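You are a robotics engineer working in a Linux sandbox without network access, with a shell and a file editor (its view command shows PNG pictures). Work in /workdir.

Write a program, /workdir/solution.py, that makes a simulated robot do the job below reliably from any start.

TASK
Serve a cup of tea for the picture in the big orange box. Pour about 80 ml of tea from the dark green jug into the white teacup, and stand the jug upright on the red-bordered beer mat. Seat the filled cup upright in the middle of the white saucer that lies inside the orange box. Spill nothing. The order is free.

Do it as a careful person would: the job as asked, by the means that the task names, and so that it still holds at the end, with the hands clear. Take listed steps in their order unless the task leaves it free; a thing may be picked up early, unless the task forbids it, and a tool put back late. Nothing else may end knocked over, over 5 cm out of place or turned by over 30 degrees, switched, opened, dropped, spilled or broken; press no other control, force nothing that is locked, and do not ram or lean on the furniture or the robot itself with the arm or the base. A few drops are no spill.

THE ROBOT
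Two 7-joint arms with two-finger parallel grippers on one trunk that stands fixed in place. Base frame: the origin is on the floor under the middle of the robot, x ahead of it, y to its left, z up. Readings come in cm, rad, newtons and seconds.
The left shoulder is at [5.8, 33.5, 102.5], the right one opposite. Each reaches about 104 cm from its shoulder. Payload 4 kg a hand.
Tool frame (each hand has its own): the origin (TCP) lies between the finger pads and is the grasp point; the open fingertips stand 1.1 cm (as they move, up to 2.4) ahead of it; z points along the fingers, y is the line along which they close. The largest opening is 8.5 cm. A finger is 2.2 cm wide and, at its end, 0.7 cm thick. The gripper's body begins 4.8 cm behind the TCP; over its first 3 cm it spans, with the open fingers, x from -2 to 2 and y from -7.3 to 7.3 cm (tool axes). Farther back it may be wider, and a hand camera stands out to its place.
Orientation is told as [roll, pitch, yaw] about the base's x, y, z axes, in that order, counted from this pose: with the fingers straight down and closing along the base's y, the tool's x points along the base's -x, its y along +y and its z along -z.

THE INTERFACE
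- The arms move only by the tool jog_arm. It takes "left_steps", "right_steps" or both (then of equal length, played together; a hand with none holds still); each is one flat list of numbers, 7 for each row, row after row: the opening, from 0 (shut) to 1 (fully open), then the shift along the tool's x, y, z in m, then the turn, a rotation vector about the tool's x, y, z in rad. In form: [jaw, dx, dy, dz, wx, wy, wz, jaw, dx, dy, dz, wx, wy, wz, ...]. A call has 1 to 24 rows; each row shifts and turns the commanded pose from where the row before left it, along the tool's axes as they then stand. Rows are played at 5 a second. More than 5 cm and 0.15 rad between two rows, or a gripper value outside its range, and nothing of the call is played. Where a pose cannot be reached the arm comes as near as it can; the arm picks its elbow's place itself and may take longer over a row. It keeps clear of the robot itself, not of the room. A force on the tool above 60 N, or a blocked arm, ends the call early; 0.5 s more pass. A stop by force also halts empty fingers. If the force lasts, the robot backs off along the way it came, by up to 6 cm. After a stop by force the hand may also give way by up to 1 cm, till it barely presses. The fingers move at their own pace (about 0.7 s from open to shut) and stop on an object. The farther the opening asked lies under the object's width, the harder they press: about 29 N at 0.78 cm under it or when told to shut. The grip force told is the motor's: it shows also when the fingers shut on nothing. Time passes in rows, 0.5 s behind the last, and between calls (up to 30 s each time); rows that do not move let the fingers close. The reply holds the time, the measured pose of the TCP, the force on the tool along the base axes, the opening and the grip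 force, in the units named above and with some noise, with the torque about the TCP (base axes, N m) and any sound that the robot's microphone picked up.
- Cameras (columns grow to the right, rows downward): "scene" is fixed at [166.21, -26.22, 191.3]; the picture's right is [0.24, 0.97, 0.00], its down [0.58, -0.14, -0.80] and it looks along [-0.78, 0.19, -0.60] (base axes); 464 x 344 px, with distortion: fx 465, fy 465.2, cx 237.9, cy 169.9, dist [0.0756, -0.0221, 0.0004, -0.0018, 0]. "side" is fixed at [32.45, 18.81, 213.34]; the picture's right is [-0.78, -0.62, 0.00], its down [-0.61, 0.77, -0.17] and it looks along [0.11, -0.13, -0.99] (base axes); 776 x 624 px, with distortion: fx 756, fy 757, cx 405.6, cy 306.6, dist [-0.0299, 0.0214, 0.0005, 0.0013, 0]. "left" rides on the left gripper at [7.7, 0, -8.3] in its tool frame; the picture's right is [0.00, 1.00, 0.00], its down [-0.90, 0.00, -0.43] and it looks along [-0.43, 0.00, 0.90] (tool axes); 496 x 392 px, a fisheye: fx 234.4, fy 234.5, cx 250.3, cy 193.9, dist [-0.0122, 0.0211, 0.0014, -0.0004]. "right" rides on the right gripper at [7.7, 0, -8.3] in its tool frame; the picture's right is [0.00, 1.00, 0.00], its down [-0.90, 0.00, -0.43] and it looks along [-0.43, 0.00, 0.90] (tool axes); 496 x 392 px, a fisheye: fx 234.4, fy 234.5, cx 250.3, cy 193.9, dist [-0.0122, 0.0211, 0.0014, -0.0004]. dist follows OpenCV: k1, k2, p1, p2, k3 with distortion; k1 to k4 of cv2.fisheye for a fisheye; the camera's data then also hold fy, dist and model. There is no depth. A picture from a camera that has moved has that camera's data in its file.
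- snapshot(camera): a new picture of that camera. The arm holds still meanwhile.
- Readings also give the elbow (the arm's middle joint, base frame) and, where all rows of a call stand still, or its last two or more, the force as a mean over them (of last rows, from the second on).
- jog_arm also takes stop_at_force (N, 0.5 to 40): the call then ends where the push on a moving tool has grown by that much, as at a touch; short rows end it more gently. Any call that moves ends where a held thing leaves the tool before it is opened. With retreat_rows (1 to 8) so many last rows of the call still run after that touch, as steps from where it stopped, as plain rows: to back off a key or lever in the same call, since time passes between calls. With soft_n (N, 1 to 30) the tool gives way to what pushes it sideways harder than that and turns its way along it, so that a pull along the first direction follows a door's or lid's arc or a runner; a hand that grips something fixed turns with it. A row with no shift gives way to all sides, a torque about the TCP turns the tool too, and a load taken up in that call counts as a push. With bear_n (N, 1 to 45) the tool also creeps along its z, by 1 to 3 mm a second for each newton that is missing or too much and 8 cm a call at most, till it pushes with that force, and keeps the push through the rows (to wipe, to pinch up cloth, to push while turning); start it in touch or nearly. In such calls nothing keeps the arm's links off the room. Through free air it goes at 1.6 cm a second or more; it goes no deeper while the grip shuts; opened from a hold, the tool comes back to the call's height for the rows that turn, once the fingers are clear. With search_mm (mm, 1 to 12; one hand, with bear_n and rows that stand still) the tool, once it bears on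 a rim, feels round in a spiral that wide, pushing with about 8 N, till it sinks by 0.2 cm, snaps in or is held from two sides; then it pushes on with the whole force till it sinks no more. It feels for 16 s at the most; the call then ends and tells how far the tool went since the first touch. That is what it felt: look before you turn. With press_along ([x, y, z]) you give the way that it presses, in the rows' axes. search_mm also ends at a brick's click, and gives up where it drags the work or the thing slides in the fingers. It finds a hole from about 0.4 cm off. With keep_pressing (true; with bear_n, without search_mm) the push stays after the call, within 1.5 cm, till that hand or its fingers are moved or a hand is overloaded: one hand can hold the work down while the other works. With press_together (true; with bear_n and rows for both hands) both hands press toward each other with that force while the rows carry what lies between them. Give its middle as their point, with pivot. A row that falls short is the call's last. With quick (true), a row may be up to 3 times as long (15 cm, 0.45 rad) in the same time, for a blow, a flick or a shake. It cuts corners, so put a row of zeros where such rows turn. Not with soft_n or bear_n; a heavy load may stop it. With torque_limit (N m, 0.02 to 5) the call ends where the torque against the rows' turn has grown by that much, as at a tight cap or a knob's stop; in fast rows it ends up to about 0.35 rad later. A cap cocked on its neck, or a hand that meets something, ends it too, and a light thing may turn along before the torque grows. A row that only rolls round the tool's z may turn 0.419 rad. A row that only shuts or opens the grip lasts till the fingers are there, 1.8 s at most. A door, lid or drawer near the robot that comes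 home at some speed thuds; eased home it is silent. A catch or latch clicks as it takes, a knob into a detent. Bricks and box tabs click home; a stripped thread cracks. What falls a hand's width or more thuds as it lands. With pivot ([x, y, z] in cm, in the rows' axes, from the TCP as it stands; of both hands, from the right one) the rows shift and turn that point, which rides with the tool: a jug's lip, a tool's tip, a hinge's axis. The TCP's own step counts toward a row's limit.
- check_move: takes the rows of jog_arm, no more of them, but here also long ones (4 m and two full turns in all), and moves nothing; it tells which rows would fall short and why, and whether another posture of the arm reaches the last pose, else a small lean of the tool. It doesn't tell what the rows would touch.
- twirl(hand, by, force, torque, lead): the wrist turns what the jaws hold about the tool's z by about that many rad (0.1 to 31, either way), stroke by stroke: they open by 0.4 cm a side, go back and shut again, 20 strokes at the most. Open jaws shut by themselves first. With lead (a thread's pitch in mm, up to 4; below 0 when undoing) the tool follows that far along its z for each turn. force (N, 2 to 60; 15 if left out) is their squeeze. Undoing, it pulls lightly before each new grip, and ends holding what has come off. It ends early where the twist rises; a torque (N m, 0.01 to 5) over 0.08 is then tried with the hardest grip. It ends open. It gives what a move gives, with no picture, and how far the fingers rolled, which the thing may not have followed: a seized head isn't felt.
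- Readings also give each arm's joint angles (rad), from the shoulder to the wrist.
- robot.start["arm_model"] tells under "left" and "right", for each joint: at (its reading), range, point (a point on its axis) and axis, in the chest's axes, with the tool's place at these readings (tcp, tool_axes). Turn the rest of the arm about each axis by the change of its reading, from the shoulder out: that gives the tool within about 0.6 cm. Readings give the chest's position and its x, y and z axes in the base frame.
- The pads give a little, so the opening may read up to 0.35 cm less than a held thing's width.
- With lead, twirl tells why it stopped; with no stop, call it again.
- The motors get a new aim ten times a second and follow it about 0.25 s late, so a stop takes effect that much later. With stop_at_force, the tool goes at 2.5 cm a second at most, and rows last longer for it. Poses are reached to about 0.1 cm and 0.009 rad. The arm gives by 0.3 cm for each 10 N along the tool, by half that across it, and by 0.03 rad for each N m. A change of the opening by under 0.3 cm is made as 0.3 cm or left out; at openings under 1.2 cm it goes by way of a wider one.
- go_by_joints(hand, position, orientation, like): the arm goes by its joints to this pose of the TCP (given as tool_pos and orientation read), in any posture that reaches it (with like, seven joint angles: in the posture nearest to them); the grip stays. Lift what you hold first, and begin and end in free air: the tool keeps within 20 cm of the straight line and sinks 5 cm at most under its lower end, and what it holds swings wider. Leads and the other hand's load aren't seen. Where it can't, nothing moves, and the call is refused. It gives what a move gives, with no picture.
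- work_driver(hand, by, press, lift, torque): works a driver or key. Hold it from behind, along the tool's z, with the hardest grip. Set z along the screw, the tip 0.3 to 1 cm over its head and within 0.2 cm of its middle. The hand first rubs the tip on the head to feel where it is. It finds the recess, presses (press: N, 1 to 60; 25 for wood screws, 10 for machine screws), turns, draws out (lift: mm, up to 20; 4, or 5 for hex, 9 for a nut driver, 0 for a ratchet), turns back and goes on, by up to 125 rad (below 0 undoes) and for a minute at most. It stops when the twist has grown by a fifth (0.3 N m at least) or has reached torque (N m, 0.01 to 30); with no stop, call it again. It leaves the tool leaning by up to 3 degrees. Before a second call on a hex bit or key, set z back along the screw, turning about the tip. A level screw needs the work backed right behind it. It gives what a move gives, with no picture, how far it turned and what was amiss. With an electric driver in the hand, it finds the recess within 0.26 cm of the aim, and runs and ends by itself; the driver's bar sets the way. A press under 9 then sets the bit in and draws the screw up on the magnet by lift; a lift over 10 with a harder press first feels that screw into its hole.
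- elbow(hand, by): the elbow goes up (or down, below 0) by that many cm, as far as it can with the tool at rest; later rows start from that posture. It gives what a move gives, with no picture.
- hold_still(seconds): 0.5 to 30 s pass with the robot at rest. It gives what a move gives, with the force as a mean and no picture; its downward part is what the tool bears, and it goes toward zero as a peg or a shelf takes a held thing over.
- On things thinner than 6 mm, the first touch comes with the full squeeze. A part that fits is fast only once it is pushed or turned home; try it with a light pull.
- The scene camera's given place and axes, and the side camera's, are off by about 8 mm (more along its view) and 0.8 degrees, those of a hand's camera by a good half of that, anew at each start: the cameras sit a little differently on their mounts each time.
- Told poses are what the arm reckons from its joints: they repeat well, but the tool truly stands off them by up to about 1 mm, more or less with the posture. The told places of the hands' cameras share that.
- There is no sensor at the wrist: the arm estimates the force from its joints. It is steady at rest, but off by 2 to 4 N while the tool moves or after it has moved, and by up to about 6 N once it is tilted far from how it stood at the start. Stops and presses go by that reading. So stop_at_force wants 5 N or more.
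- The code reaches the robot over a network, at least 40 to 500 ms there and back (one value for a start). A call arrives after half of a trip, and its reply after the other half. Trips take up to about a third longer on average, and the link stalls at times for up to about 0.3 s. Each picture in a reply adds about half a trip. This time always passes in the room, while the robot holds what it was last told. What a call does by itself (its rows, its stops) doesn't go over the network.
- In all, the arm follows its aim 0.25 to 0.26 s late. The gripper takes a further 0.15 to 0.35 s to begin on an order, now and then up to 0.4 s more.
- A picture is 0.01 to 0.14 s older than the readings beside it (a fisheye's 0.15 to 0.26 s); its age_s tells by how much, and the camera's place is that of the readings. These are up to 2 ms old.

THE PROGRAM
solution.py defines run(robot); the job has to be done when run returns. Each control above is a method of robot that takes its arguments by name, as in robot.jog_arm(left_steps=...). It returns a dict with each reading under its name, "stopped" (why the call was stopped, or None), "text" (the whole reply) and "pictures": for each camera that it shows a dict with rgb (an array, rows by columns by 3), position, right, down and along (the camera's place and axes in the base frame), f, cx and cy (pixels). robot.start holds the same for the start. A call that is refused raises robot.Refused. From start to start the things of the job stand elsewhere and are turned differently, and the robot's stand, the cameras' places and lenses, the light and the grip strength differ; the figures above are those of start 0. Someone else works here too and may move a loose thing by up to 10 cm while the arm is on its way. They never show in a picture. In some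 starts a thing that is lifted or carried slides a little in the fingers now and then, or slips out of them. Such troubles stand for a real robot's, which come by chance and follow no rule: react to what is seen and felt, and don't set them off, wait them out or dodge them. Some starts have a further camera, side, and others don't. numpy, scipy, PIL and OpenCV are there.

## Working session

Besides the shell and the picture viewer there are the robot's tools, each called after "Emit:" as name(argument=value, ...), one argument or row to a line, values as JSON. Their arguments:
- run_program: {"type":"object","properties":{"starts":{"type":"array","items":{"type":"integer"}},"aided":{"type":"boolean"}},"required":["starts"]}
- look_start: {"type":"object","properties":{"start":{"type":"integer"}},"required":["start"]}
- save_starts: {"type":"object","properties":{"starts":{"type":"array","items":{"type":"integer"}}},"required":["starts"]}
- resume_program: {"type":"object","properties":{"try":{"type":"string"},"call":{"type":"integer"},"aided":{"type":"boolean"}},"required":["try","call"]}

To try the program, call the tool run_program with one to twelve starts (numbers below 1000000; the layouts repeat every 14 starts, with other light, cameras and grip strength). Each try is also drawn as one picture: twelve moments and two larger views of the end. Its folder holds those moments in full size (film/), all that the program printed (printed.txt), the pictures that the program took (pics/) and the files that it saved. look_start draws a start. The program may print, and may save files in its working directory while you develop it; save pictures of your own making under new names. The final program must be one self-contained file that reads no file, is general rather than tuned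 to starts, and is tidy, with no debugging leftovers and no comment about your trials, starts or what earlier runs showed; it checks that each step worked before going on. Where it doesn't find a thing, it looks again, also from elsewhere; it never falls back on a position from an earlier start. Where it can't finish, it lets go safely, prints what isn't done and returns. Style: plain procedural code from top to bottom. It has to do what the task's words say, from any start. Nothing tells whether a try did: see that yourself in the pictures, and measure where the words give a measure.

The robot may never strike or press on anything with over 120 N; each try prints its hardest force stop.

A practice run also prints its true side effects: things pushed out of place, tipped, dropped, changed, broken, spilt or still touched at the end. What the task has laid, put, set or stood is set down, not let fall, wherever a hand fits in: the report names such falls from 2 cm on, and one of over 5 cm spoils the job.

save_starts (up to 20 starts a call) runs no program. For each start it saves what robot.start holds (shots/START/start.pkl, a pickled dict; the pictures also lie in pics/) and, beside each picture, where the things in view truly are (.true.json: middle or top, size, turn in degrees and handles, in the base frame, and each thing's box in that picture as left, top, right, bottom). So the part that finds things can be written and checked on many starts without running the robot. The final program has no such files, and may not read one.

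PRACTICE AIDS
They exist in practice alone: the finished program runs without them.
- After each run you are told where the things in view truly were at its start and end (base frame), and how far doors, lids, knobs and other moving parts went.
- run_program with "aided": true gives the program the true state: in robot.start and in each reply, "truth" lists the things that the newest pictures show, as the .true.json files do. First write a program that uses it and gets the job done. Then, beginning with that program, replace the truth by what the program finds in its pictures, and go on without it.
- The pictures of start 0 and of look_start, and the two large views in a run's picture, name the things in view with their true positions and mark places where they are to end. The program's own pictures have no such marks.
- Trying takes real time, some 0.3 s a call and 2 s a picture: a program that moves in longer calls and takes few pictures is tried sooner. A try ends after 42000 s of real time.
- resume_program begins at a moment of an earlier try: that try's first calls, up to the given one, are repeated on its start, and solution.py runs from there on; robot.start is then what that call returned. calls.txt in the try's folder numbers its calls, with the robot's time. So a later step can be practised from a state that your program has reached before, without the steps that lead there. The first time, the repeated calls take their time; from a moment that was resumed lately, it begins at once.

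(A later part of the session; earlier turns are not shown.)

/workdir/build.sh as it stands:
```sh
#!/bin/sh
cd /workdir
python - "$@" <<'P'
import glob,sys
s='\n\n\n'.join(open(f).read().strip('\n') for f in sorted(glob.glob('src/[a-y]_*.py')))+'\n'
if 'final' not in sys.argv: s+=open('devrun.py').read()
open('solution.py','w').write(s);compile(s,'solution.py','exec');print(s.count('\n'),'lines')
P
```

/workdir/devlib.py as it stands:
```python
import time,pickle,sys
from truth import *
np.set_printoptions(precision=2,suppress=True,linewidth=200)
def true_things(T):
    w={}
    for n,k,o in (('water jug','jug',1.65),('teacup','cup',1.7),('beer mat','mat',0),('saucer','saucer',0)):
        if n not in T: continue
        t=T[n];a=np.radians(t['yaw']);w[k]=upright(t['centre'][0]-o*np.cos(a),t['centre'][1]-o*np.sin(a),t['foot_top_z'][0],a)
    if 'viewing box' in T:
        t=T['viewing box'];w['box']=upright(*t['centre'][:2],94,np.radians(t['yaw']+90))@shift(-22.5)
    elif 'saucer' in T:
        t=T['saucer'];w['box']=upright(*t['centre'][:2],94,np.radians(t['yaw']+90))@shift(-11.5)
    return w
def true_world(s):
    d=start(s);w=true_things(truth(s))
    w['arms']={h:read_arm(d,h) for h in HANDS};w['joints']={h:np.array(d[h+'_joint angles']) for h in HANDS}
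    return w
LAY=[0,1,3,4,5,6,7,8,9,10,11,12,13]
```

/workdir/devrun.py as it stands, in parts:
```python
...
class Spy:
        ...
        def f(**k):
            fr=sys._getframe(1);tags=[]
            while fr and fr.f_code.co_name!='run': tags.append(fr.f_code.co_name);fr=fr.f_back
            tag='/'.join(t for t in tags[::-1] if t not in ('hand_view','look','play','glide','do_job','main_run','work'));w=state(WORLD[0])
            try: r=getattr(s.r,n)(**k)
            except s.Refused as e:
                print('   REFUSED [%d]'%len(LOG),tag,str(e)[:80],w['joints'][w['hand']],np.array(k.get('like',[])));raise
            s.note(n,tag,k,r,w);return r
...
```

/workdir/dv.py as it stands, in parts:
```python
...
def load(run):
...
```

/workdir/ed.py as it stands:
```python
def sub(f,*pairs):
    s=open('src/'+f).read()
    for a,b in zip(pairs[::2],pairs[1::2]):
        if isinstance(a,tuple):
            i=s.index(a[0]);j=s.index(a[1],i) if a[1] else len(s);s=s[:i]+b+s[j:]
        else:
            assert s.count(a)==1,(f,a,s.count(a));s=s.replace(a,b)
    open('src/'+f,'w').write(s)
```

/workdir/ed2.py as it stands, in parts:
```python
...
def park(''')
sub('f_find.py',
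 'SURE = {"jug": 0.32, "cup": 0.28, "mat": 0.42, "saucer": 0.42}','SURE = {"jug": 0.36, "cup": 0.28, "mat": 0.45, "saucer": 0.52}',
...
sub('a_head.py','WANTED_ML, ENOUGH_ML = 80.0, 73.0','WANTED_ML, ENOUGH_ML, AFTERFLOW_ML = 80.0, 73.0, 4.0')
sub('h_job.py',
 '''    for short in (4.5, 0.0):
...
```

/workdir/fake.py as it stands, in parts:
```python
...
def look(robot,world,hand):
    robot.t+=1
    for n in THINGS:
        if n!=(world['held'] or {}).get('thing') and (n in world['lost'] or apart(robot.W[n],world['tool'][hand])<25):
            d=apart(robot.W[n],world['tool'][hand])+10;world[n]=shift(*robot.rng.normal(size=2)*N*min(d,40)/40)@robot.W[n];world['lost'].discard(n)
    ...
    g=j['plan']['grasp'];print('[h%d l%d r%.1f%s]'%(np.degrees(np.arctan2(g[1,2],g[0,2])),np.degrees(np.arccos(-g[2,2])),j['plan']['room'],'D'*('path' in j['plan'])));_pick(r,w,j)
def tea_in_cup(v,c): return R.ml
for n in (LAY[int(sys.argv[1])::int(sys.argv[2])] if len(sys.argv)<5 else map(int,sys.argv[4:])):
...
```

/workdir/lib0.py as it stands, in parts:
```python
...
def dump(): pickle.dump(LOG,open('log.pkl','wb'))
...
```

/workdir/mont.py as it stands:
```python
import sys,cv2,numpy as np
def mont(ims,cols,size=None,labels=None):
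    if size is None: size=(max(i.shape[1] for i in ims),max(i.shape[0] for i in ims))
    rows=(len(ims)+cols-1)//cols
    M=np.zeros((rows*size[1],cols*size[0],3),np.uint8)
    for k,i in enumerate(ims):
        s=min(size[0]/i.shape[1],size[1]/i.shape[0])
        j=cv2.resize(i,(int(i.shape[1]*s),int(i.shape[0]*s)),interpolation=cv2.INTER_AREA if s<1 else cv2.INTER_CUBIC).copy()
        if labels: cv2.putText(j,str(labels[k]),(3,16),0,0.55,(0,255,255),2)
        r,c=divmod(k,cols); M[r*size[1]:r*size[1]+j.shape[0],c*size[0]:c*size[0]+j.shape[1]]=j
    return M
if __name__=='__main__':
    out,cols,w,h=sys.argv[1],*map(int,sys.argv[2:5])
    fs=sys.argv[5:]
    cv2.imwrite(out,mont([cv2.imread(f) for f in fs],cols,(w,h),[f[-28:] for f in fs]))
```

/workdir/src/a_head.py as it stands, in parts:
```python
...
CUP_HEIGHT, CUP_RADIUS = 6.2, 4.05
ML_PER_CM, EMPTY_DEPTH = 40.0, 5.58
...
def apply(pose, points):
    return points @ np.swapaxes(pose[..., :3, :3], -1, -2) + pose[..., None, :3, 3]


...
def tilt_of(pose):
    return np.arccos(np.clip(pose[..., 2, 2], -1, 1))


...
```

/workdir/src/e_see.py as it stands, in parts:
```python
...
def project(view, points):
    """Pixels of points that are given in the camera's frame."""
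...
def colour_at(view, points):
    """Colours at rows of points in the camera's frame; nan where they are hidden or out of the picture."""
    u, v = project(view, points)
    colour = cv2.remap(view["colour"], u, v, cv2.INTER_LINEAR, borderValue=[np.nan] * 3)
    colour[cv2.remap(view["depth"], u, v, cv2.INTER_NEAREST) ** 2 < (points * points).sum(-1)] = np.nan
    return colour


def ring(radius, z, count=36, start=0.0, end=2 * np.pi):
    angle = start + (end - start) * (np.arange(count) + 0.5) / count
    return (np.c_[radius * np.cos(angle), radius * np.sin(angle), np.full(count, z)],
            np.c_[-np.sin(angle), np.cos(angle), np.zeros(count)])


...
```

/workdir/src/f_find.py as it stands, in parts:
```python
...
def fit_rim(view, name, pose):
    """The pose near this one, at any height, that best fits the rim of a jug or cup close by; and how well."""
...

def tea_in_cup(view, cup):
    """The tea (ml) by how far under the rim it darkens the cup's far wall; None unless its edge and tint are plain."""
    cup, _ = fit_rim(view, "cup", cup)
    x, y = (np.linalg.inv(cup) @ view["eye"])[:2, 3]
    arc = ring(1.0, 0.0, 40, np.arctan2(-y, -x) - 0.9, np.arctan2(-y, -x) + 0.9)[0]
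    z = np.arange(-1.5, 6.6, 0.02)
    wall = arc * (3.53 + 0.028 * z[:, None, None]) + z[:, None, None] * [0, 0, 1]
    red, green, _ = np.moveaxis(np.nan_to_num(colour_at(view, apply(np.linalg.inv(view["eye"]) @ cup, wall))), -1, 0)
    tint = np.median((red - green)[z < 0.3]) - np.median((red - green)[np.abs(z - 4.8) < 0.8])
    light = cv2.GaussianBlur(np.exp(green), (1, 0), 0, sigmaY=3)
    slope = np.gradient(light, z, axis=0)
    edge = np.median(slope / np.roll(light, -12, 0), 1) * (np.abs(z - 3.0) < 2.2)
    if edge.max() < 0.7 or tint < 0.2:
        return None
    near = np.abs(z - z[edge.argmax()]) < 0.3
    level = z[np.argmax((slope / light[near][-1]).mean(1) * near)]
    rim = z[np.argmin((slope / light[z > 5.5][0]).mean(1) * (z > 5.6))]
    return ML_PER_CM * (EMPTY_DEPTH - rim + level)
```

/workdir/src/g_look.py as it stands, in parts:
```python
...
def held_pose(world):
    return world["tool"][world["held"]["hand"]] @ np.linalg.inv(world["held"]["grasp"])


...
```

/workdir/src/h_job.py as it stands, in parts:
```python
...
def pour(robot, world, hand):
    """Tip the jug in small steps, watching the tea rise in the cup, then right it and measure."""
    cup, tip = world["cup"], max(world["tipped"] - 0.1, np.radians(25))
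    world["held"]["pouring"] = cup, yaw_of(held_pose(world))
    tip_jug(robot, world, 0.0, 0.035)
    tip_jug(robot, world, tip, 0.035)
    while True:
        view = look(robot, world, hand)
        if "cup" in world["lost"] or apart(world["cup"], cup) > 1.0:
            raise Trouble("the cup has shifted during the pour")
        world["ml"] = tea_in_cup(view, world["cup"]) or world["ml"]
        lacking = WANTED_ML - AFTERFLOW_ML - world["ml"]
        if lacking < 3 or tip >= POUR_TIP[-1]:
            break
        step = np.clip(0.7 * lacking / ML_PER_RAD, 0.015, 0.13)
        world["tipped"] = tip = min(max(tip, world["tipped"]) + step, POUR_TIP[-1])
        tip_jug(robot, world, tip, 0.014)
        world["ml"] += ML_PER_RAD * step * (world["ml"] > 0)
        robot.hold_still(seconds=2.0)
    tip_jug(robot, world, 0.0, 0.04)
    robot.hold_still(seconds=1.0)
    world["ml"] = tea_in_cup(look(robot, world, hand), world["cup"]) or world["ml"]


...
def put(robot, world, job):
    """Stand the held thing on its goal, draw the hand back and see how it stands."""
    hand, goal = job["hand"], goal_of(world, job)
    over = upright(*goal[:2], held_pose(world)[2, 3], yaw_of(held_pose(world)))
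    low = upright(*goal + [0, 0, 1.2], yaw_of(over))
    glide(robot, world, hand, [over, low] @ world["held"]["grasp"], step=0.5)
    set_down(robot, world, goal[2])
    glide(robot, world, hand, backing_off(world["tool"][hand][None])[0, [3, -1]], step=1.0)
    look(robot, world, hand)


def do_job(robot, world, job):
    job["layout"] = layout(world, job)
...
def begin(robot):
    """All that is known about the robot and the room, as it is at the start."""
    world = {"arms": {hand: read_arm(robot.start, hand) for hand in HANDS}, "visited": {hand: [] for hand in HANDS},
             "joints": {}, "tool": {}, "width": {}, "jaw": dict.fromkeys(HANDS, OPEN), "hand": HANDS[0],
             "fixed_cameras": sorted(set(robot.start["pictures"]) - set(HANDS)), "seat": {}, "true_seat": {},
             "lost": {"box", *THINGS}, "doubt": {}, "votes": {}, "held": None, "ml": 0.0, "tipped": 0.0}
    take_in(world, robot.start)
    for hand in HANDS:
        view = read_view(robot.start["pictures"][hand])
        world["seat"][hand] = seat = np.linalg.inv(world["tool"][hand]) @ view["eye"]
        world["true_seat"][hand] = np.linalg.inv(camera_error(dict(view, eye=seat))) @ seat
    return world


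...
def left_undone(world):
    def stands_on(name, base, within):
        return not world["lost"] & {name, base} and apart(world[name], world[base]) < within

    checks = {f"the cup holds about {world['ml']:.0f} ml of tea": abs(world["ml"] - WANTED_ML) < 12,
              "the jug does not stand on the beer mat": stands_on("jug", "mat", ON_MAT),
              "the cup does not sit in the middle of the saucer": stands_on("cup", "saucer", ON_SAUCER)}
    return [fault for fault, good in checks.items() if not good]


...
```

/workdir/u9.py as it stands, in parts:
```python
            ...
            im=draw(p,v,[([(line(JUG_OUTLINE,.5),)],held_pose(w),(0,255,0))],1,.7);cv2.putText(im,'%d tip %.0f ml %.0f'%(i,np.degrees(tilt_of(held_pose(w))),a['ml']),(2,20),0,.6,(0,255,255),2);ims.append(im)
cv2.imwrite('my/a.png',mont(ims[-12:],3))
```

```bash
cd /workdir && cat > z8.py <<'E'
# cache served-cup views
exec(open('dv.py').read())
out=[]
for run in sys.argv[1:]:
    for i,tag,v,p,w,a,W in load(run):
        if v['fisheye'] and tag=='put' and a['cup'][2,3]>99: out.append((run,v,p,a['cup'],a['ml']))
pickle.dump(out,open('/tmp/z8.pkl','wb'))
ims=[]
for run,v,p,c,ml in out:
    u,w=project(v,apply(np.linalg.inv(v['eye'])@c,np.array([[0,0,4.]])));u,w=int(u[0]),int(w[0])
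    im=cv2.resize(np.ascontiguousarray(p['rgb'][w-75:w+95,u-85:u+85,::-1]),(240,240));cv2.putText(im,'%s %.0f %.0f'%(run[9:],ml,tea_in_cup(v,c) or -1),(2,14),0,.5,(0,255,0),2);ims.append(im)
cv2.imwrite('my/a.png',mont(ims,6))
E
OMP_NUM_THREADS=1 timeout 500 python z8.py $(ls runs | grep -E '^02[13]_' | grep -v 228)
```

```text
(no output)
```

View /workdir/my/a.png

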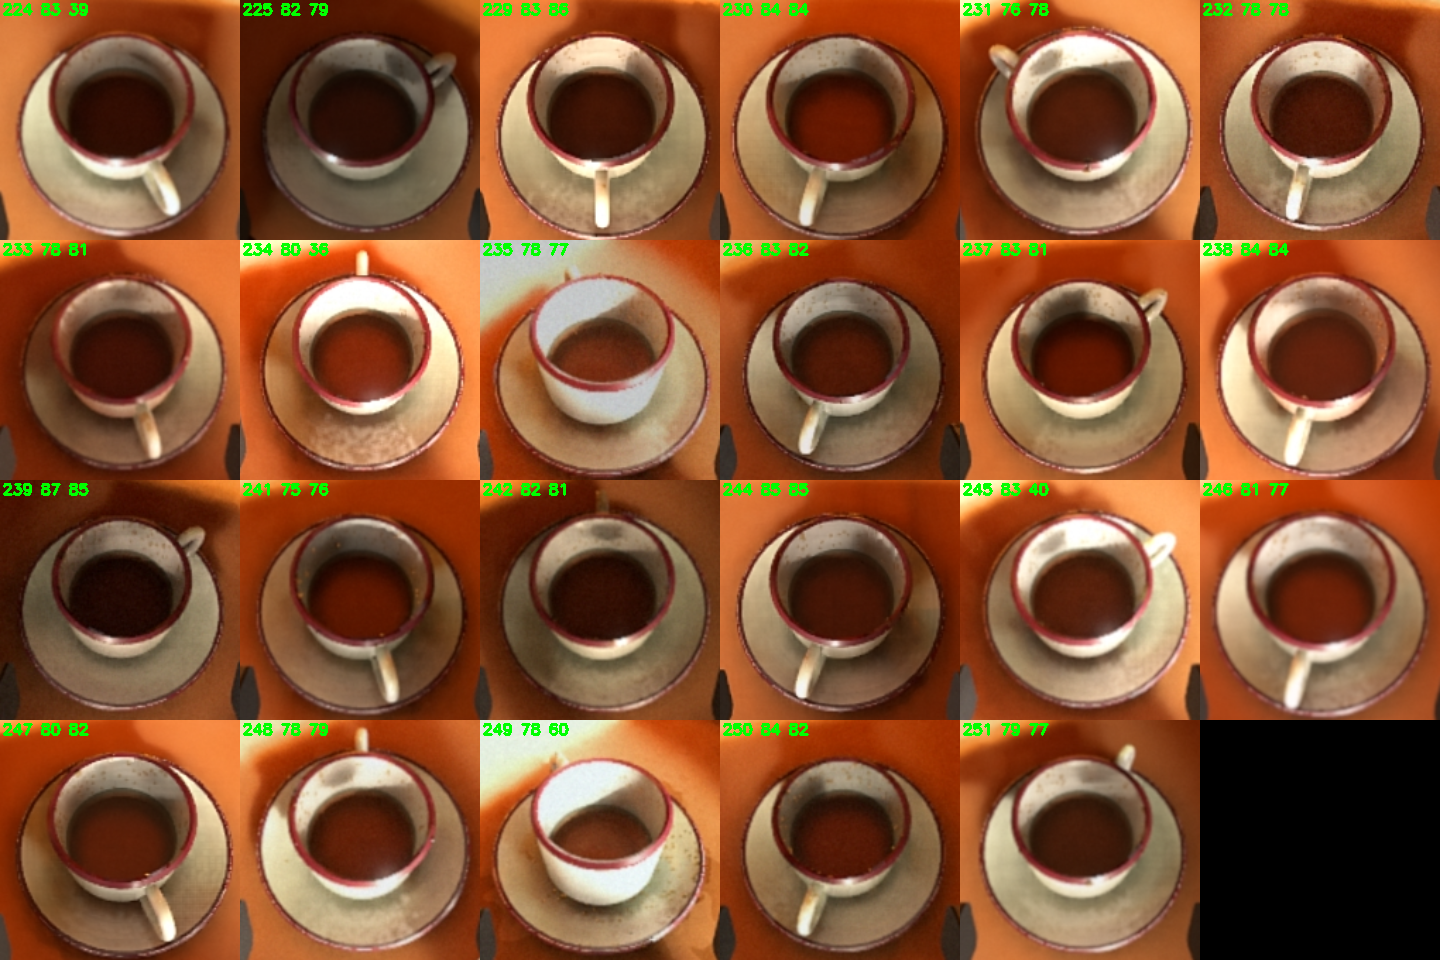

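```bash
cd /workdir && cat > z9.py <<'E'
exec(open('dv.py').read())
import matplotlib;matplotlib.use('Agg');import matplotlib.pyplot as plt
E
python -c "import matplotlib" 2>&1 | tail -1; cat > z9.py <<'E'
exec(open('dv.py').read())
def strip(view,cup,label):
    cup, _ = fit_rim(view, "cup", cup)
    x, y = (np.linalg.inv(cup) @ view["eye"])[:2, 3]
    arc = ring(1.0, 0.0, 40, np.arctan2(-y, -x) - 0.9, np.arctan2(-y, -x) + 0.9)[0]
    z = np.arange(-1.5, 6.6, 0.02)
    wall = arc * (3.53 + 0.028 * z[:, None, None]) + z[:, None, None] * [0, 0, 1]
    c=np.nan_to_num(colour_at(view, apply(np.linalg.inv(view["eye"]) @ cup, wall)));green=c[...,1]
    light = cv2.GaussianBlur(np.exp(green), (1, 0), 0, sigmaY=3);slope = np.gradient(light, z, axis=0)
    edge = np.median(slope / np.roll(light, -12, 0), 1)
    im=cv2.resize((np.clip((np.exp(c)-10)/255,0,1)**.7*255).astype(np.uint8)[::-1,:,::-1],(100,len(z)));im=np.ascontiguousarray(np.concatenate([im,0*im],1))
    for k,e in enumerate(edge[::-1]): im[k,int(np.clip(120+e*25,100,199))]=255
    im[:,120]=90;im[:,137]=(0,0,160)
    for zz in range(7): im[len(z)-1-np.argmin(abs(z-zz)),100:110]=(0,255,255)
    cv2.putText(im,label,(2,395),0,.5,(0,255,0),1);return im
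if len(sys.argv)==1:
    cv2.imwrite('my/a.png',mont([strip(v,c,run[9:]) for run,v,p,c,ml in pickle.load(open('/tmp/z8.pkl','rb')) if run[9:] in '224 234 245 225 229 230 231 235 246 247 248 251 238 244'],7))
E
OMP_NUM_THREADS=1 python z9.py; cat q9.py y1.py | head -60
```

```text
ModuleNotFoundError: No module named 'matplotlib'
exec(open('dv.py').read())
for run in sys.argv[1:]:
    L=getlog(run);T={};t=0;o=[]
    for i,(n,tag,k,r,w) in enumerate(L[:-1]):
        t=r.get('time_s',t)
        for x in r.get('truth') or []:
            p=np.r_[x['centre'][:2],x.get('yaw',0)];nm=x['name']
            held={'jug':'water jug','cup':'teacup'}.get(((w or {}).get('held') or {}).get('thing'))
            if nm in T and nm!=held and T[nm][2]!=nm and np.abs(p-T[nm][0])[:2].max()>.3: o.append('%s %s calls %d-%d t=%.0f %s'%(nm,(p-T[nm][0]).round(1),T[nm][1],i,t,tag))
            T[nm]=(p,i,held)
    print(run,[x for x in o])
# all snapshots at which the estimated yaw of jug/cup is off by >12 deg, or position >1.2
exec(open('dv.py').read())
ims=[]
for run in sys.argv[1:]:
    last={}
    for i,tag,v,p,w,a,W in load(run):
        if not v['fisheye']: continue
        for n in ('jug','cup'):
            if n in a and n in W and n!=(a['held'] or {}).get('thing') and n not in a['lost'] and (n not in w or not np.allclose(w[n],a[n])):
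                e=np.degrees(wrap(yaw_of(a[n])-yaw_of(W[n])));d=apart(a[n],W[n])
                if abs(e)>10 or d>1.2:
                    ww=dict(w,arms=ARMS) if 0 else None
                    print(run[9:],i,tag,n,'yaw err %.0f pos %.1f doubt %.0f'%(e,d,a['doubt'][n]))
                    if last.get(n,0)<2:
                        last[n]=last.get(n,0)+1
                        im=draw(p,v,[(turn_cues(n,.1),a[n],(0,255,0)),(turn_cues(n,.1),W[n],(255,0,0))],1,.7);cv2.putText(im,'%s %d %s'%(run[9:],i,n),(2,20),0,.6,(0,255,255),2);ims.append(im)
cv2.imwrite('my/a.png',mont(ims[:12],3))
```

View /workdir/my/a.png

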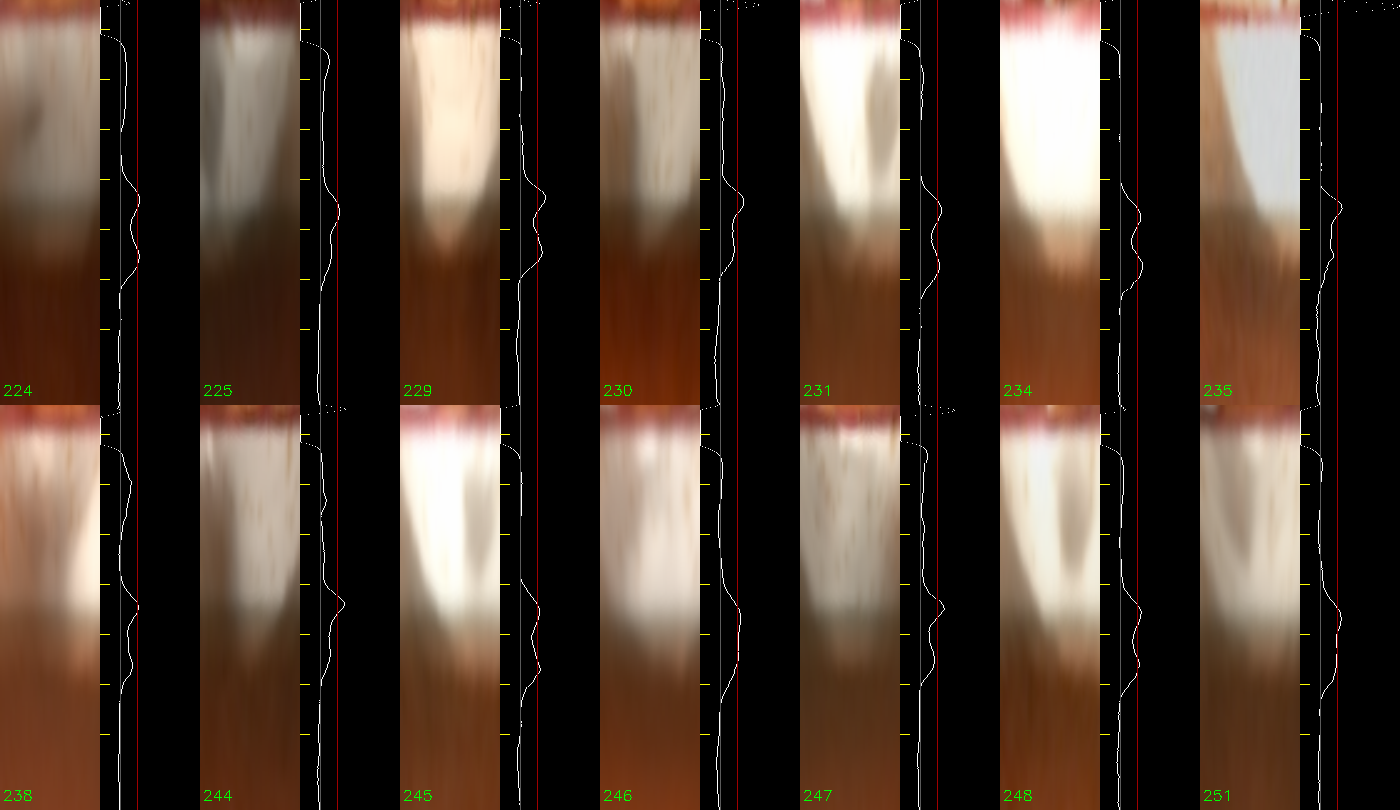

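```bash
cd /workdir && cat > z10.py <<'E'
# cache wall strips (log colour) of pour / served views -> /tmp/z10.pkl
exec(open('dv.py').read())
out=[]
for run in sys.argv[1:]:
    try: S=load(run)
    except Exception as e: print(run,'skip',e);continue
    n=0
    for i,tag,v,p,w,a,W in S:
        if not v['fisheye'] or 'cup' not in a: continue
        held=(a['held'] or {}).get('thing')
        if tag=='pour' and n<25: cup=a['cup'];n+=1
        elif tag=='put' and a['cup'][2,3]>99: cup=a['cup']
        elif held=='cup' and a['ml']>50: cup=held_pose(a);tag='held'
        else: continue
        cup,_=fit_rim(v,'cup',cup);x,y=(np.linalg.inv(cup)@v["eye"])[:2,3]
        arc=ring(1.0,0.0,40,np.arctan2(-y,-x)-0.9,np.arctan2(-y,-x)+0.9)[0];z=np.arange(-1.5,6.6,0.02)
        wall=arc*(3.53+0.028*z[:,None,None])+z[:,None,None]*[0,0,1]
        out.append((run,i,tag,np.degrees(tilt_of(held_pose(w))) if w['held'] else 0,a['ml'],np.nan_to_num(colour_at(v,apply(np.linalg.inv(v["eye"])@cup,wall))).astype(np.float16)))
pickle.dump(out,open('/tmp/z10.pkl','wb'));print(len(out))
E
OMP_NUM_THREADS=1 timeout 560 python z10.py $(ls runs | grep -E '^02[013]_'); cat > z11.py <<'E'
import pickle,cv2,numpy as np
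z=np.arange(-1.5,6.6,.02);last=None
for run,i,tag,tip,ml,c in pickle.load(open('/tmp/z10.pkl','rb')):
    if tag!='pour': continue
    c=c.astype(np.float32);red,green=c[...,0],c[...,1]
    tint = np.median((red - green)[z < 0.3]) - np.median((red - green)[np.abs(z - 4.8) < 0.8])
    light = cv2.GaussianBlur(np.exp(green), (1, 0), 0, sigmaY=3);slope = np.gradient(light, z, axis=0)
    edge = np.median(slope / np.roll(light, -12, 0), 1) * (np.abs(z - 3.0) < 2.2);k=z[edge.argmax()]
    if tint<.2 : continue
    if run!=last: print('\n'+run[9:],end=': ');last=run
    print('%.0f:z%.1f e%.1f lo%.1f hi%.1f'%(tip,k,edge.max(),edge[z<k-.6].max(),edge[z>k+.6].max()),end=' | ')
E
python z11.py | cut -c1-230
```

```text
881

210: 62:z1.1 e1.0 lo-0.0 hi0.1 | 70:z2.0 e1.4 lo0.8 hi0.2 | 73:z2.2 e1.6 lo0.7 hi0.3 | 74:z2.4 e1.6 lo0.7 hi0.3 | 75:z2.6 e1.6 lo0.7 hi0.4 | 0:z2.3 e1.1 lo0.6 hi0.0 | 
211: 62:z1.3 e1.3 lo-0.0 hi0.1 | 70:z2.1 e1.5 lo0.5 hi0.2 | 71:z2.4 e1.2 lo0.6 hi0.4 | 0:z2.4 e1.2 lo0.6 hi0.1 | 
213: 55:z1.3 e1.2 lo0.0 hi0.3 | 62:z2.2 e1.3 lo0.7 hi0.4 | 63:z2.4 e1.5 lo0.6 hi0.4 | 0:z2.4 e1.2 lo0.5 hi0.0 | 
215: 62:z1.1 e1.0 lo-0.0 hi0.1 | 70:z1.9 e1.2 lo0.7 hi0.1 | 74:z2.2 e1.3 lo0.6 hi0.2 | 76:z2.6 e1.3 lo0.6 hi0.2 | 0:z2.4 e0.9 lo0.6 hi0.1 | 
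216: 62:z1.3 e0.9 lo0.0 hi0.1 | 70:z2.0 e1.3 lo0.4 hi0.3 | 73:z2.2 e1.3 lo0.5 hi0.6 | 74:z2.5 e1.2 lo0.6 hi0.8 | 0:z2.2 e0.9 lo0.5 hi0.0 | 68:z2.4 e0.9 lo0.5 hi0.4 | 0:z2.1 e0.9 lo0.5 hi0.0 | 68:z2.4 e1.0 lo0.4 hi0.4 | 0:z2.2 e0.9
217: 62:z1.1 e0.9 lo0.0 hi0.2 | 70:z2.0 e1.1 lo0.5 hi0.3 | 73:z2.3 e1.1 lo0.4 hi0.5 | 0:z2.1 e1.0 lo0.5 hi0.0 | 67:z2.2 e1.1 lo0.3 hi0.2 | 74:z2.4 e1.1 lo0.4 hi0.5 | 0:z2.2 e1.0 lo0.5 hi0.0 | 68:z2.3 e1.0 lo0.3 hi0.2 | 0:z2.2 e1.0
218: 55:z1.5 e0.1 lo-0.0 hi0.0 | 62:z1.5 e1.3 lo-0.0 hi0.0 | 69:z2.2 e1.3 lo0.9 hi0.0 | 70:z2.4 e1.4 lo0.9 hi0.0 | 0:z2.5 e1.0 lo0.6 hi0.1 | 
220: 62:z1.2 e1.0 lo0.0 hi0.2 | 70:z2.1 e1.3 lo0.6 hi0.1 | 72:z2.3 e1.3 lo0.6 hi0.2 | 73:z2.4 e1.2 lo0.6 hi0.2 | 0:z2.3 e1.0 lo0.5 hi0.1 | 
221: 55:z1.0 e0.4 lo-0.0 hi0.3 | 62:z1.7 e1.4 lo0.7 hi0.3 | 68:z2.4 e1.2 lo0.5 hi0.3 | 0:z2.3 e1.0 lo0.5 hi0.1 | 62:z2.4 e1.4 lo0.6 hi0.2 | 0:z2.3 e1.0 lo0.6 hi0.1 | 62:z2.4 e1.4 lo0.6 hi0.2 | 0:z2.3 e1.1 lo0.5 hi0.1 | 62:z2.4 e1.
223: 62:z1.0 e0.8 lo0.0 hi0.0 | 70:z1.8 e1.8 lo0.6 hi0.2 | 74:z2.1 e1.6 lo0.9 hi0.3 | 77:z2.3 e2.0 lo0.3 hi0.5 | 0:z2.5 e1.1 lo0.5 hi0.1 | 
224: 55:z1.1 e0.8 lo-0.0 hi0.1 | 62:z1.7 e1.1 lo0.6 hi0.1 | 68:z2.3 e1.3 lo0.8 hi0.2 | 69:z2.5 e1.5 lo0.8 hi0.1 | 0:z2.4 e1.0 lo0.5 hi0.1 | 
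225: 55:z1.2 e1.0 lo0.0 hi0.1 | 62:z2.1 e1.4 lo0.8 hi0.1 | 64:z2.4 e1.5 lo0.8 hi0.1 | 65:z2.4 e1.4 lo0.7 hi0.2 | 0:z2.4 e1.2 lo0.6 hi0.1 | 
228: 55:z1.7 e0.1 lo0.0 hi0.1 | 62:z1.7 e1.3 lo0.4 hi0.0 | 68:z2.2 e1.4 lo0.8 hi0.1 | 69:z2.3 e1.4 lo1.0 hi0.1 | 70:z2.6 e1.1 lo0.7 hi0.2 | 0:z2.5 e1.0 lo0.6 hi0.0 | 
229: 55:z0.9 e0.7 lo0.0 hi0.1 | 62:z2.0 e1.4 lo0.7 hi0.1 | 66:z2.1 e1.3 lo0.8 hi0.1 | 67:z2.3 e1.4 lo0.8 hi0.1 | 69:z2.5 e1.6 lo0.8 hi0.1 | 0:z2.5 e1.1 lo0.6 hi0.1 | 
230: 55:z0.9 e0.9 lo-0.0 hi0.2 | 62:z1.9 e1.4 lo0.5 hi0.2 | 67:z2.3 e1.3 lo0.7 hi0.2 | 68:z2.4 e1.3 lo0.7 hi0.3 | 0:z2.5 e1.2 lo0.6 hi0.1 | 
231: 55:z1.0 e0.4 lo0.0 hi0.3 | 62:z1.9 e1.1 lo0.6 hi0.3 | 66:z2.1 e1.5 lo0.6 hi0.4 | 69:z2.4 e1.4 lo0.6 hi0.3 | 0:z2.4 e1.0 lo0.5 hi0.3 | 
232: 62:z1.0 e1.0 lo0.0 hi0.2 | 70:z1.8 e1.5 lo0.8 hi0.2 | 74:z2.2 e1.6 lo0.7 hi0.3 | 76:z2.5 e1.5 lo0.7 hi0.3 | 1:z2.3 e1.2 lo0.5 hi0.1 | 
233: 55:z1.4 e1.1 lo0.4 hi0.2 | 62:z2.2 e1.1 lo0.7 hi0.3 | 63:z2.4 e1.2 lo0.7 hi0.3 | 64:z2.4 e1.4 lo0.7 hi0.2 | 0:z2.4 e0.7 lo0.3 hi0.3 | 
234: 62:z0.9 e0.9 lo0.0 hi0.2 | 70:z1.9 e1.2 lo0.3 hi0.3 | 74:z2.2 e1.1 lo0.3 hi0.3 | 75:z2.5 e1.3 lo0.4 hi0.3 | 0:z2.4 e1.2 lo0.6 hi0.1 | 
235: 62:z1.0 e1.2 lo-0.0 hi0.3 | 69:z1.8 e1.4 lo0.5 hi0.3 | 74:z2.1 e1.2 lo0.5 hi0.6 | 76:z2.5 e1.0 lo0.5 hi0.8 | 0:z2.3 e1.1 lo0.6 hi0.1 | 
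236: 55:z1.0 e0.8 lo-0.0 hi0.1 | 62:z2.0 e1.5 lo0.7 hi0.1 | 65:z2.2 e1.5 lo0.8 hi0.2 | 67:z2.5 e1.5 lo0.9 hi0.2 | 0:z2.5 e1.2 lo0.6 hi0.1 | 
237: 55:z1.1 e1.1 lo-0.0 hi0.1 | 62:z2.1 e1.4 lo0.7 hi0.0 | 65:z2.3 e1.7 lo0.9 hi0.1 | 65:z2.5 e1.5 lo0.8 hi0.1 | 0:z2.5 e1.2 lo0.5 hi0.2 | 
238: 55:z0.8 e0.4 lo-0.0 hi0.2 | 62:z1.5 e1.3 lo0.4 hi0.1 | 68:z2.2 e1.4 lo0.7 hi0.1 | 69:z2.2 e1.4 lo0.9 hi0.1 | 70:z2.6 e1.3 lo0.7 hi0.1 | 0:z2.5 e1.0 lo0.5 hi0.1 | 
239: 55:z1.4 e1.1 lo0.0 hi0.1 | 62:z2.1 e1.3 lo0.8 hi0.2 | 64:z2.4 e1.6 lo0.7 hi0.1 | 65:z2.5 e1.4 lo0.8 hi0.1 | 0:z2.5 e1.3 lo0.6 hi0.1 | 
241: 62:z1.3 e1.1 lo0.0 hi0.5 | 70:z2.1 e1.4 lo0.4 hi0.7 | 72:z2.4 e1.2 lo0.5 hi0.9 | 0:z2.3 e1.0 lo0.5 hi0.1 | 
242: 55:z0.9 e0.5 lo0.0 hi0.1 | 62:z1.8 e1.3 lo0.5 hi0.1 | 67:z2.2 e1.4 lo0.8 hi0.2 | 69:z2.4 e1.3 lo0.8 hi0.3 | 0:z2.5 e1.0 lo0.6 hi0.0 | 
244: 55:z0.8 e0.6 lo0.0 hi0.3 | 62:z1.6 e1.4 lo0.6 hi0.3 | 68:z2.3 e1.4 lo0.6 hi0.3 | 69:z2.3 e1.6 lo0.5 hi0.3 | 70:z2.5 e1.5 lo0.4 hi0.5 | 0:z2.5 e1.2 lo0.6 hi0.1 | 
245: 62:z1.4 e1.2 lo0.4 hi0.3 | 69:z2.1 e1.3 lo0.6 hi0.2 | 72:z2.3 e1.3 lo0.6 hi0.4 | 73:z2.3 e1.2 lo0.5 hi0.4 | 74:z2.6 e1.2 lo0.5 hi0.6 | 0:z2.4 e1.0 lo0.5 hi0.2 | 
246: 55:z0.8 e0.5 lo0.0 hi0.2 | 63:z1.8 e1.2 lo0.7 hi0.2 | 66:z2.2 e1.2 lo0.8 hi0.2 | 69:z2.4 e1.3 lo0.8 hi0.3 | 0:z2.4 e1.0 lo0.5 hi0.1 | 
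247: 55:z1.5 e1.3 lo0.4 hi0.3 | 61:z2.3 e1.4 lo0.7 hi0.3 | 63:z2.3 e1.4 lo0.6 hi0.3 | 64:z2.4 e1.6 lo0.7 hi0.3 | 0:z2.4 e1.1 lo0.5 hi0.2 | 
248: 55:z0.9 e0.7 lo0.0 hi0.1 | 62:z1.7 e1.1 lo0.6 hi0.2 | 67:z2.3 e1.3 lo0.5 hi0.2 | 68:z2.4 e1.3 lo0.4 hi0.4 | 0:z2.3 e1.0 lo0.6 hi0.0 | 
249: 55:z1.0 e0.5 lo-0.0 hi0.4 | 62:z1.5 e1.4 lo0.4 hi0.4 | 69:z2.2 e1.5 lo0.6 hi0.3 | 70:z2.5 e1.2 lo0.7 hi0.3 | 0:z2.3 e1.1 lo0.6 hi0.2 | 
250: 55:z1.2 e1.1 lo-0.0 hi0.1 | 62:z2.0 e1.3 lo0.7 hi0.0 | 64:z2.3 e1.4 lo0.8 hi0.0 | 0:z2.5 e1.0 lo0.5 hi0.1 | 
251: 62:z1.4 e1.3 lo-0.0 hi0.0 | 70:z2.0 e1.3 lo0.7 hi0.1 | 72:z2.3 e1.2 lo0.7 hi0.1 | 74:z2.5 e1.2 lo0.9 hi0.1 | 0:z2.4 e1.0 lo0.6 hi0.1 | 
```

```bash
cd /workdir && python - <<'E'
from ed import sub
sub('f_find.py','''def tea_in_cup(view, cup):
    """The tea (ml) by how far under the rim it darkens the cup's far wall; None unless its edge and tint are plain."""
    cup, _ = fit_rim(view, "cup", cup)
''','''def tea_in_cup(view, cup, expected):
    """The tea (ml) by how far under the rim it darkens the cup's far wall; as expected unless edge and tint are plain.

    Shadows make edges too, so an edge counts for more the nearer it is to the expected level.
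    """
    cup, _ = fit_rim(view, "cup", cup)
''','''    if edge.max() < 0.7 or tint < 0.2:
        return None
    near = np.abs(z - z[edge.argmax()]) < 0.3
''','''    unexpected = (z - CUP_HEIGHT + EMPTY_DEPTH - expected / ML_PER_CM) * (expected > 0)
    best = np.argmax(edge * np.exp(-np.square(unexpected / 1.8)))
    if edge[best] < 0.7 - 0.1 * (expected > 0) or tint < 0.2:
        return expected
    near = np.abs(z - z[best]) < 0.3
''')
sub('h_job.py','''tea_in_cup(view, world["cup"]) or world["ml"]''','''tea_in_cup(view, world["cup"], world["ml"])''',
'''tea_in_cup(look(robot, world, hand), world["cup"]) or world["ml"]''','''tea_in_cup(look(robot, world, hand), world["cup"], world["ml"])''',
'''step=1.0)
    look(robot, world, hand)
''','''step=1.0)
    view = look(robot, world, hand)
    if job["use"] == "serve":
        world["spilt_ml"] = world["ml"] - tea_in_cup(view, world["cup"], world["ml"])
''','''"held": None, "ml": 0.0, "tipped": 0.0}''','''"held": None,
             "ml": 0.0, "spilt_ml": 0.0, "tipped": 0.0}''',
'''              "the jug does not stand on the beer mat"''','''              "the cup seems to have lost tea on its way": world["spilt_ml"] < 12,
              "the jug does not stand on the beer mat"''')
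E
sed -i 's/def tea_in_cup(v,c): return R.ml/def tea_in_cup(v,c,e): return R.ml/' fake.py; ./build.sh; cat > z7.py <<'E'
# z7.py RUNS: tea readings, new vs logged
exec(open('dv.py').read())
for run in sys.argv[1:]:
    o=[]
    for i,tag,v,p,w,a,W in load(run):
        if not v['fisheye']: continue
        if tag=='pour':
            m=tea_in_cup(v,a['cup'],w['ml'])
            if m or a['ml']: o.append('%.0f>%.0f(%.0f)'%(w['ml'],m,a['ml']))
        elif tag=='put' and a['cup'][2,3]>99: o.append('PUT%.0f'%tea_in_cup(v,a['cup'],w['ml']))
    print(run[9:],' '.join(o))
E
OMP_NUM_THREADS=1 timeout 500 python z7.py $(ls runs | grep -E '^02[13]_' | grep -v 228)
```

```text
1677 lines
224 0>25(25) 55>48(47) 69>74(74) 78>81(81) 81>83(83) PUT83
225 0>34(34) 63>66(66) 75>74(74) 78>76(76) 76>82(82) PUT79
229 0>17(17) 47>59(59) 72>66(66) 75>72(72) 76>81(81) 81>83(83) PUT86
230 0>15(15) 45>54(54) 71>73(72) 76>79(79) 79>84(84) PUT85
231 0>55(55) 71>66(66) 74>76(76) 76>80(76) PUT78
232 0>22(22) 51>54(54) 71>69(69) 75>81(81) 81>78(78) PUT78
233 0>39(39) 66>70(70) 75>73(73) 76>78(78) 78>82(78) PUT81
234 0>18(19) 49>55(56) 71>69(69) 75>81(81) 81>80(80) PUT76
235 0>20(0) 0>54(54) 71>63(63) 74>78(78) 78>78(78) PUT76
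236 0>21(21) 51>59(59) 72>70(70) 76>80(80) 80>82(83) PUT82
237 0>28(28) 58>65(65) 74>74(74) 77>83(83) 83>82(83) PUT80
238 0>46(46) 69>70(70) 75>72(72) 76>86(86) 86>84(84) PUT84
239 0>36(35) 65>66(66) 74>75(74) 78>82(81) 81>86(87) PUT85
241 0>34(34) 63>62(62) 73>75(75) 75>75(75) PUT76
242 0>50(50) 70>66(66) 75>77(77) 77>82(82) PUT81
244 0>46(46) 68>73(73) 76>74(74) 78>82(82) 82>85(85) PUT85
245 0>38(38) 66>64(64) 74>70(70) 76>74(74) 78>86(86) 86>83(83) PUT80
246 0>53(52) 70>68(67) 75>77(77) 77>81(81) PUT76
247 0>42(42) 67>70(70) 75>73(73) 76>76(76) 76>80(80) PUT82
248 0>20(20) 50>50(50) 70>73(73) 76>75(75) 75>78(78) PUT79
249 0>39(39) 66>70(71) 76>82(82) 82>78(78) PUT60
250 0>33(33) 63>67(67) 75>78(78) 78>84(84) PUT83
251 0>36(36) 65>60(61) 73>72(72) 76>81(82) 82>79(79) PUT77
```

```bash
cd /workdir && rm -rf src_bak6; cp -r src src_bak6; OMP_NUM_THREADS=1 timeout 300 python fake.py 0 1 0.3 11 1 | cut -c1-250; ./build.sh
```

```text
11 left pour jug. | [h-168 l26 r3.2] | left serve cup. | [h-14 l58 r1.0D] | {sp0.5} | Done, with about 76 ml of tea in cup. t=264 cpu=18 low 0.5 jug 0.1 cup 0.2 ('locate_box/draw_back/glide/play', 'right', array([-0.8 , -0.  ,  0.04,  1.6 , -0.  ,  1
1 left pour jug. | [h-156 l32 r2.3] | left serve cup. | [h14 l58 r0.8D] | {sp-0.2} | Done, with about 76 ml of tea in cup. t=262 cpu=31 low -3.8 jug 0.1 cup 0.2 ('survey/look_at/take_turn/park/travel/travel/swing', 'right', array([-0.83,  0.13,  1.21
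1677 lines
```

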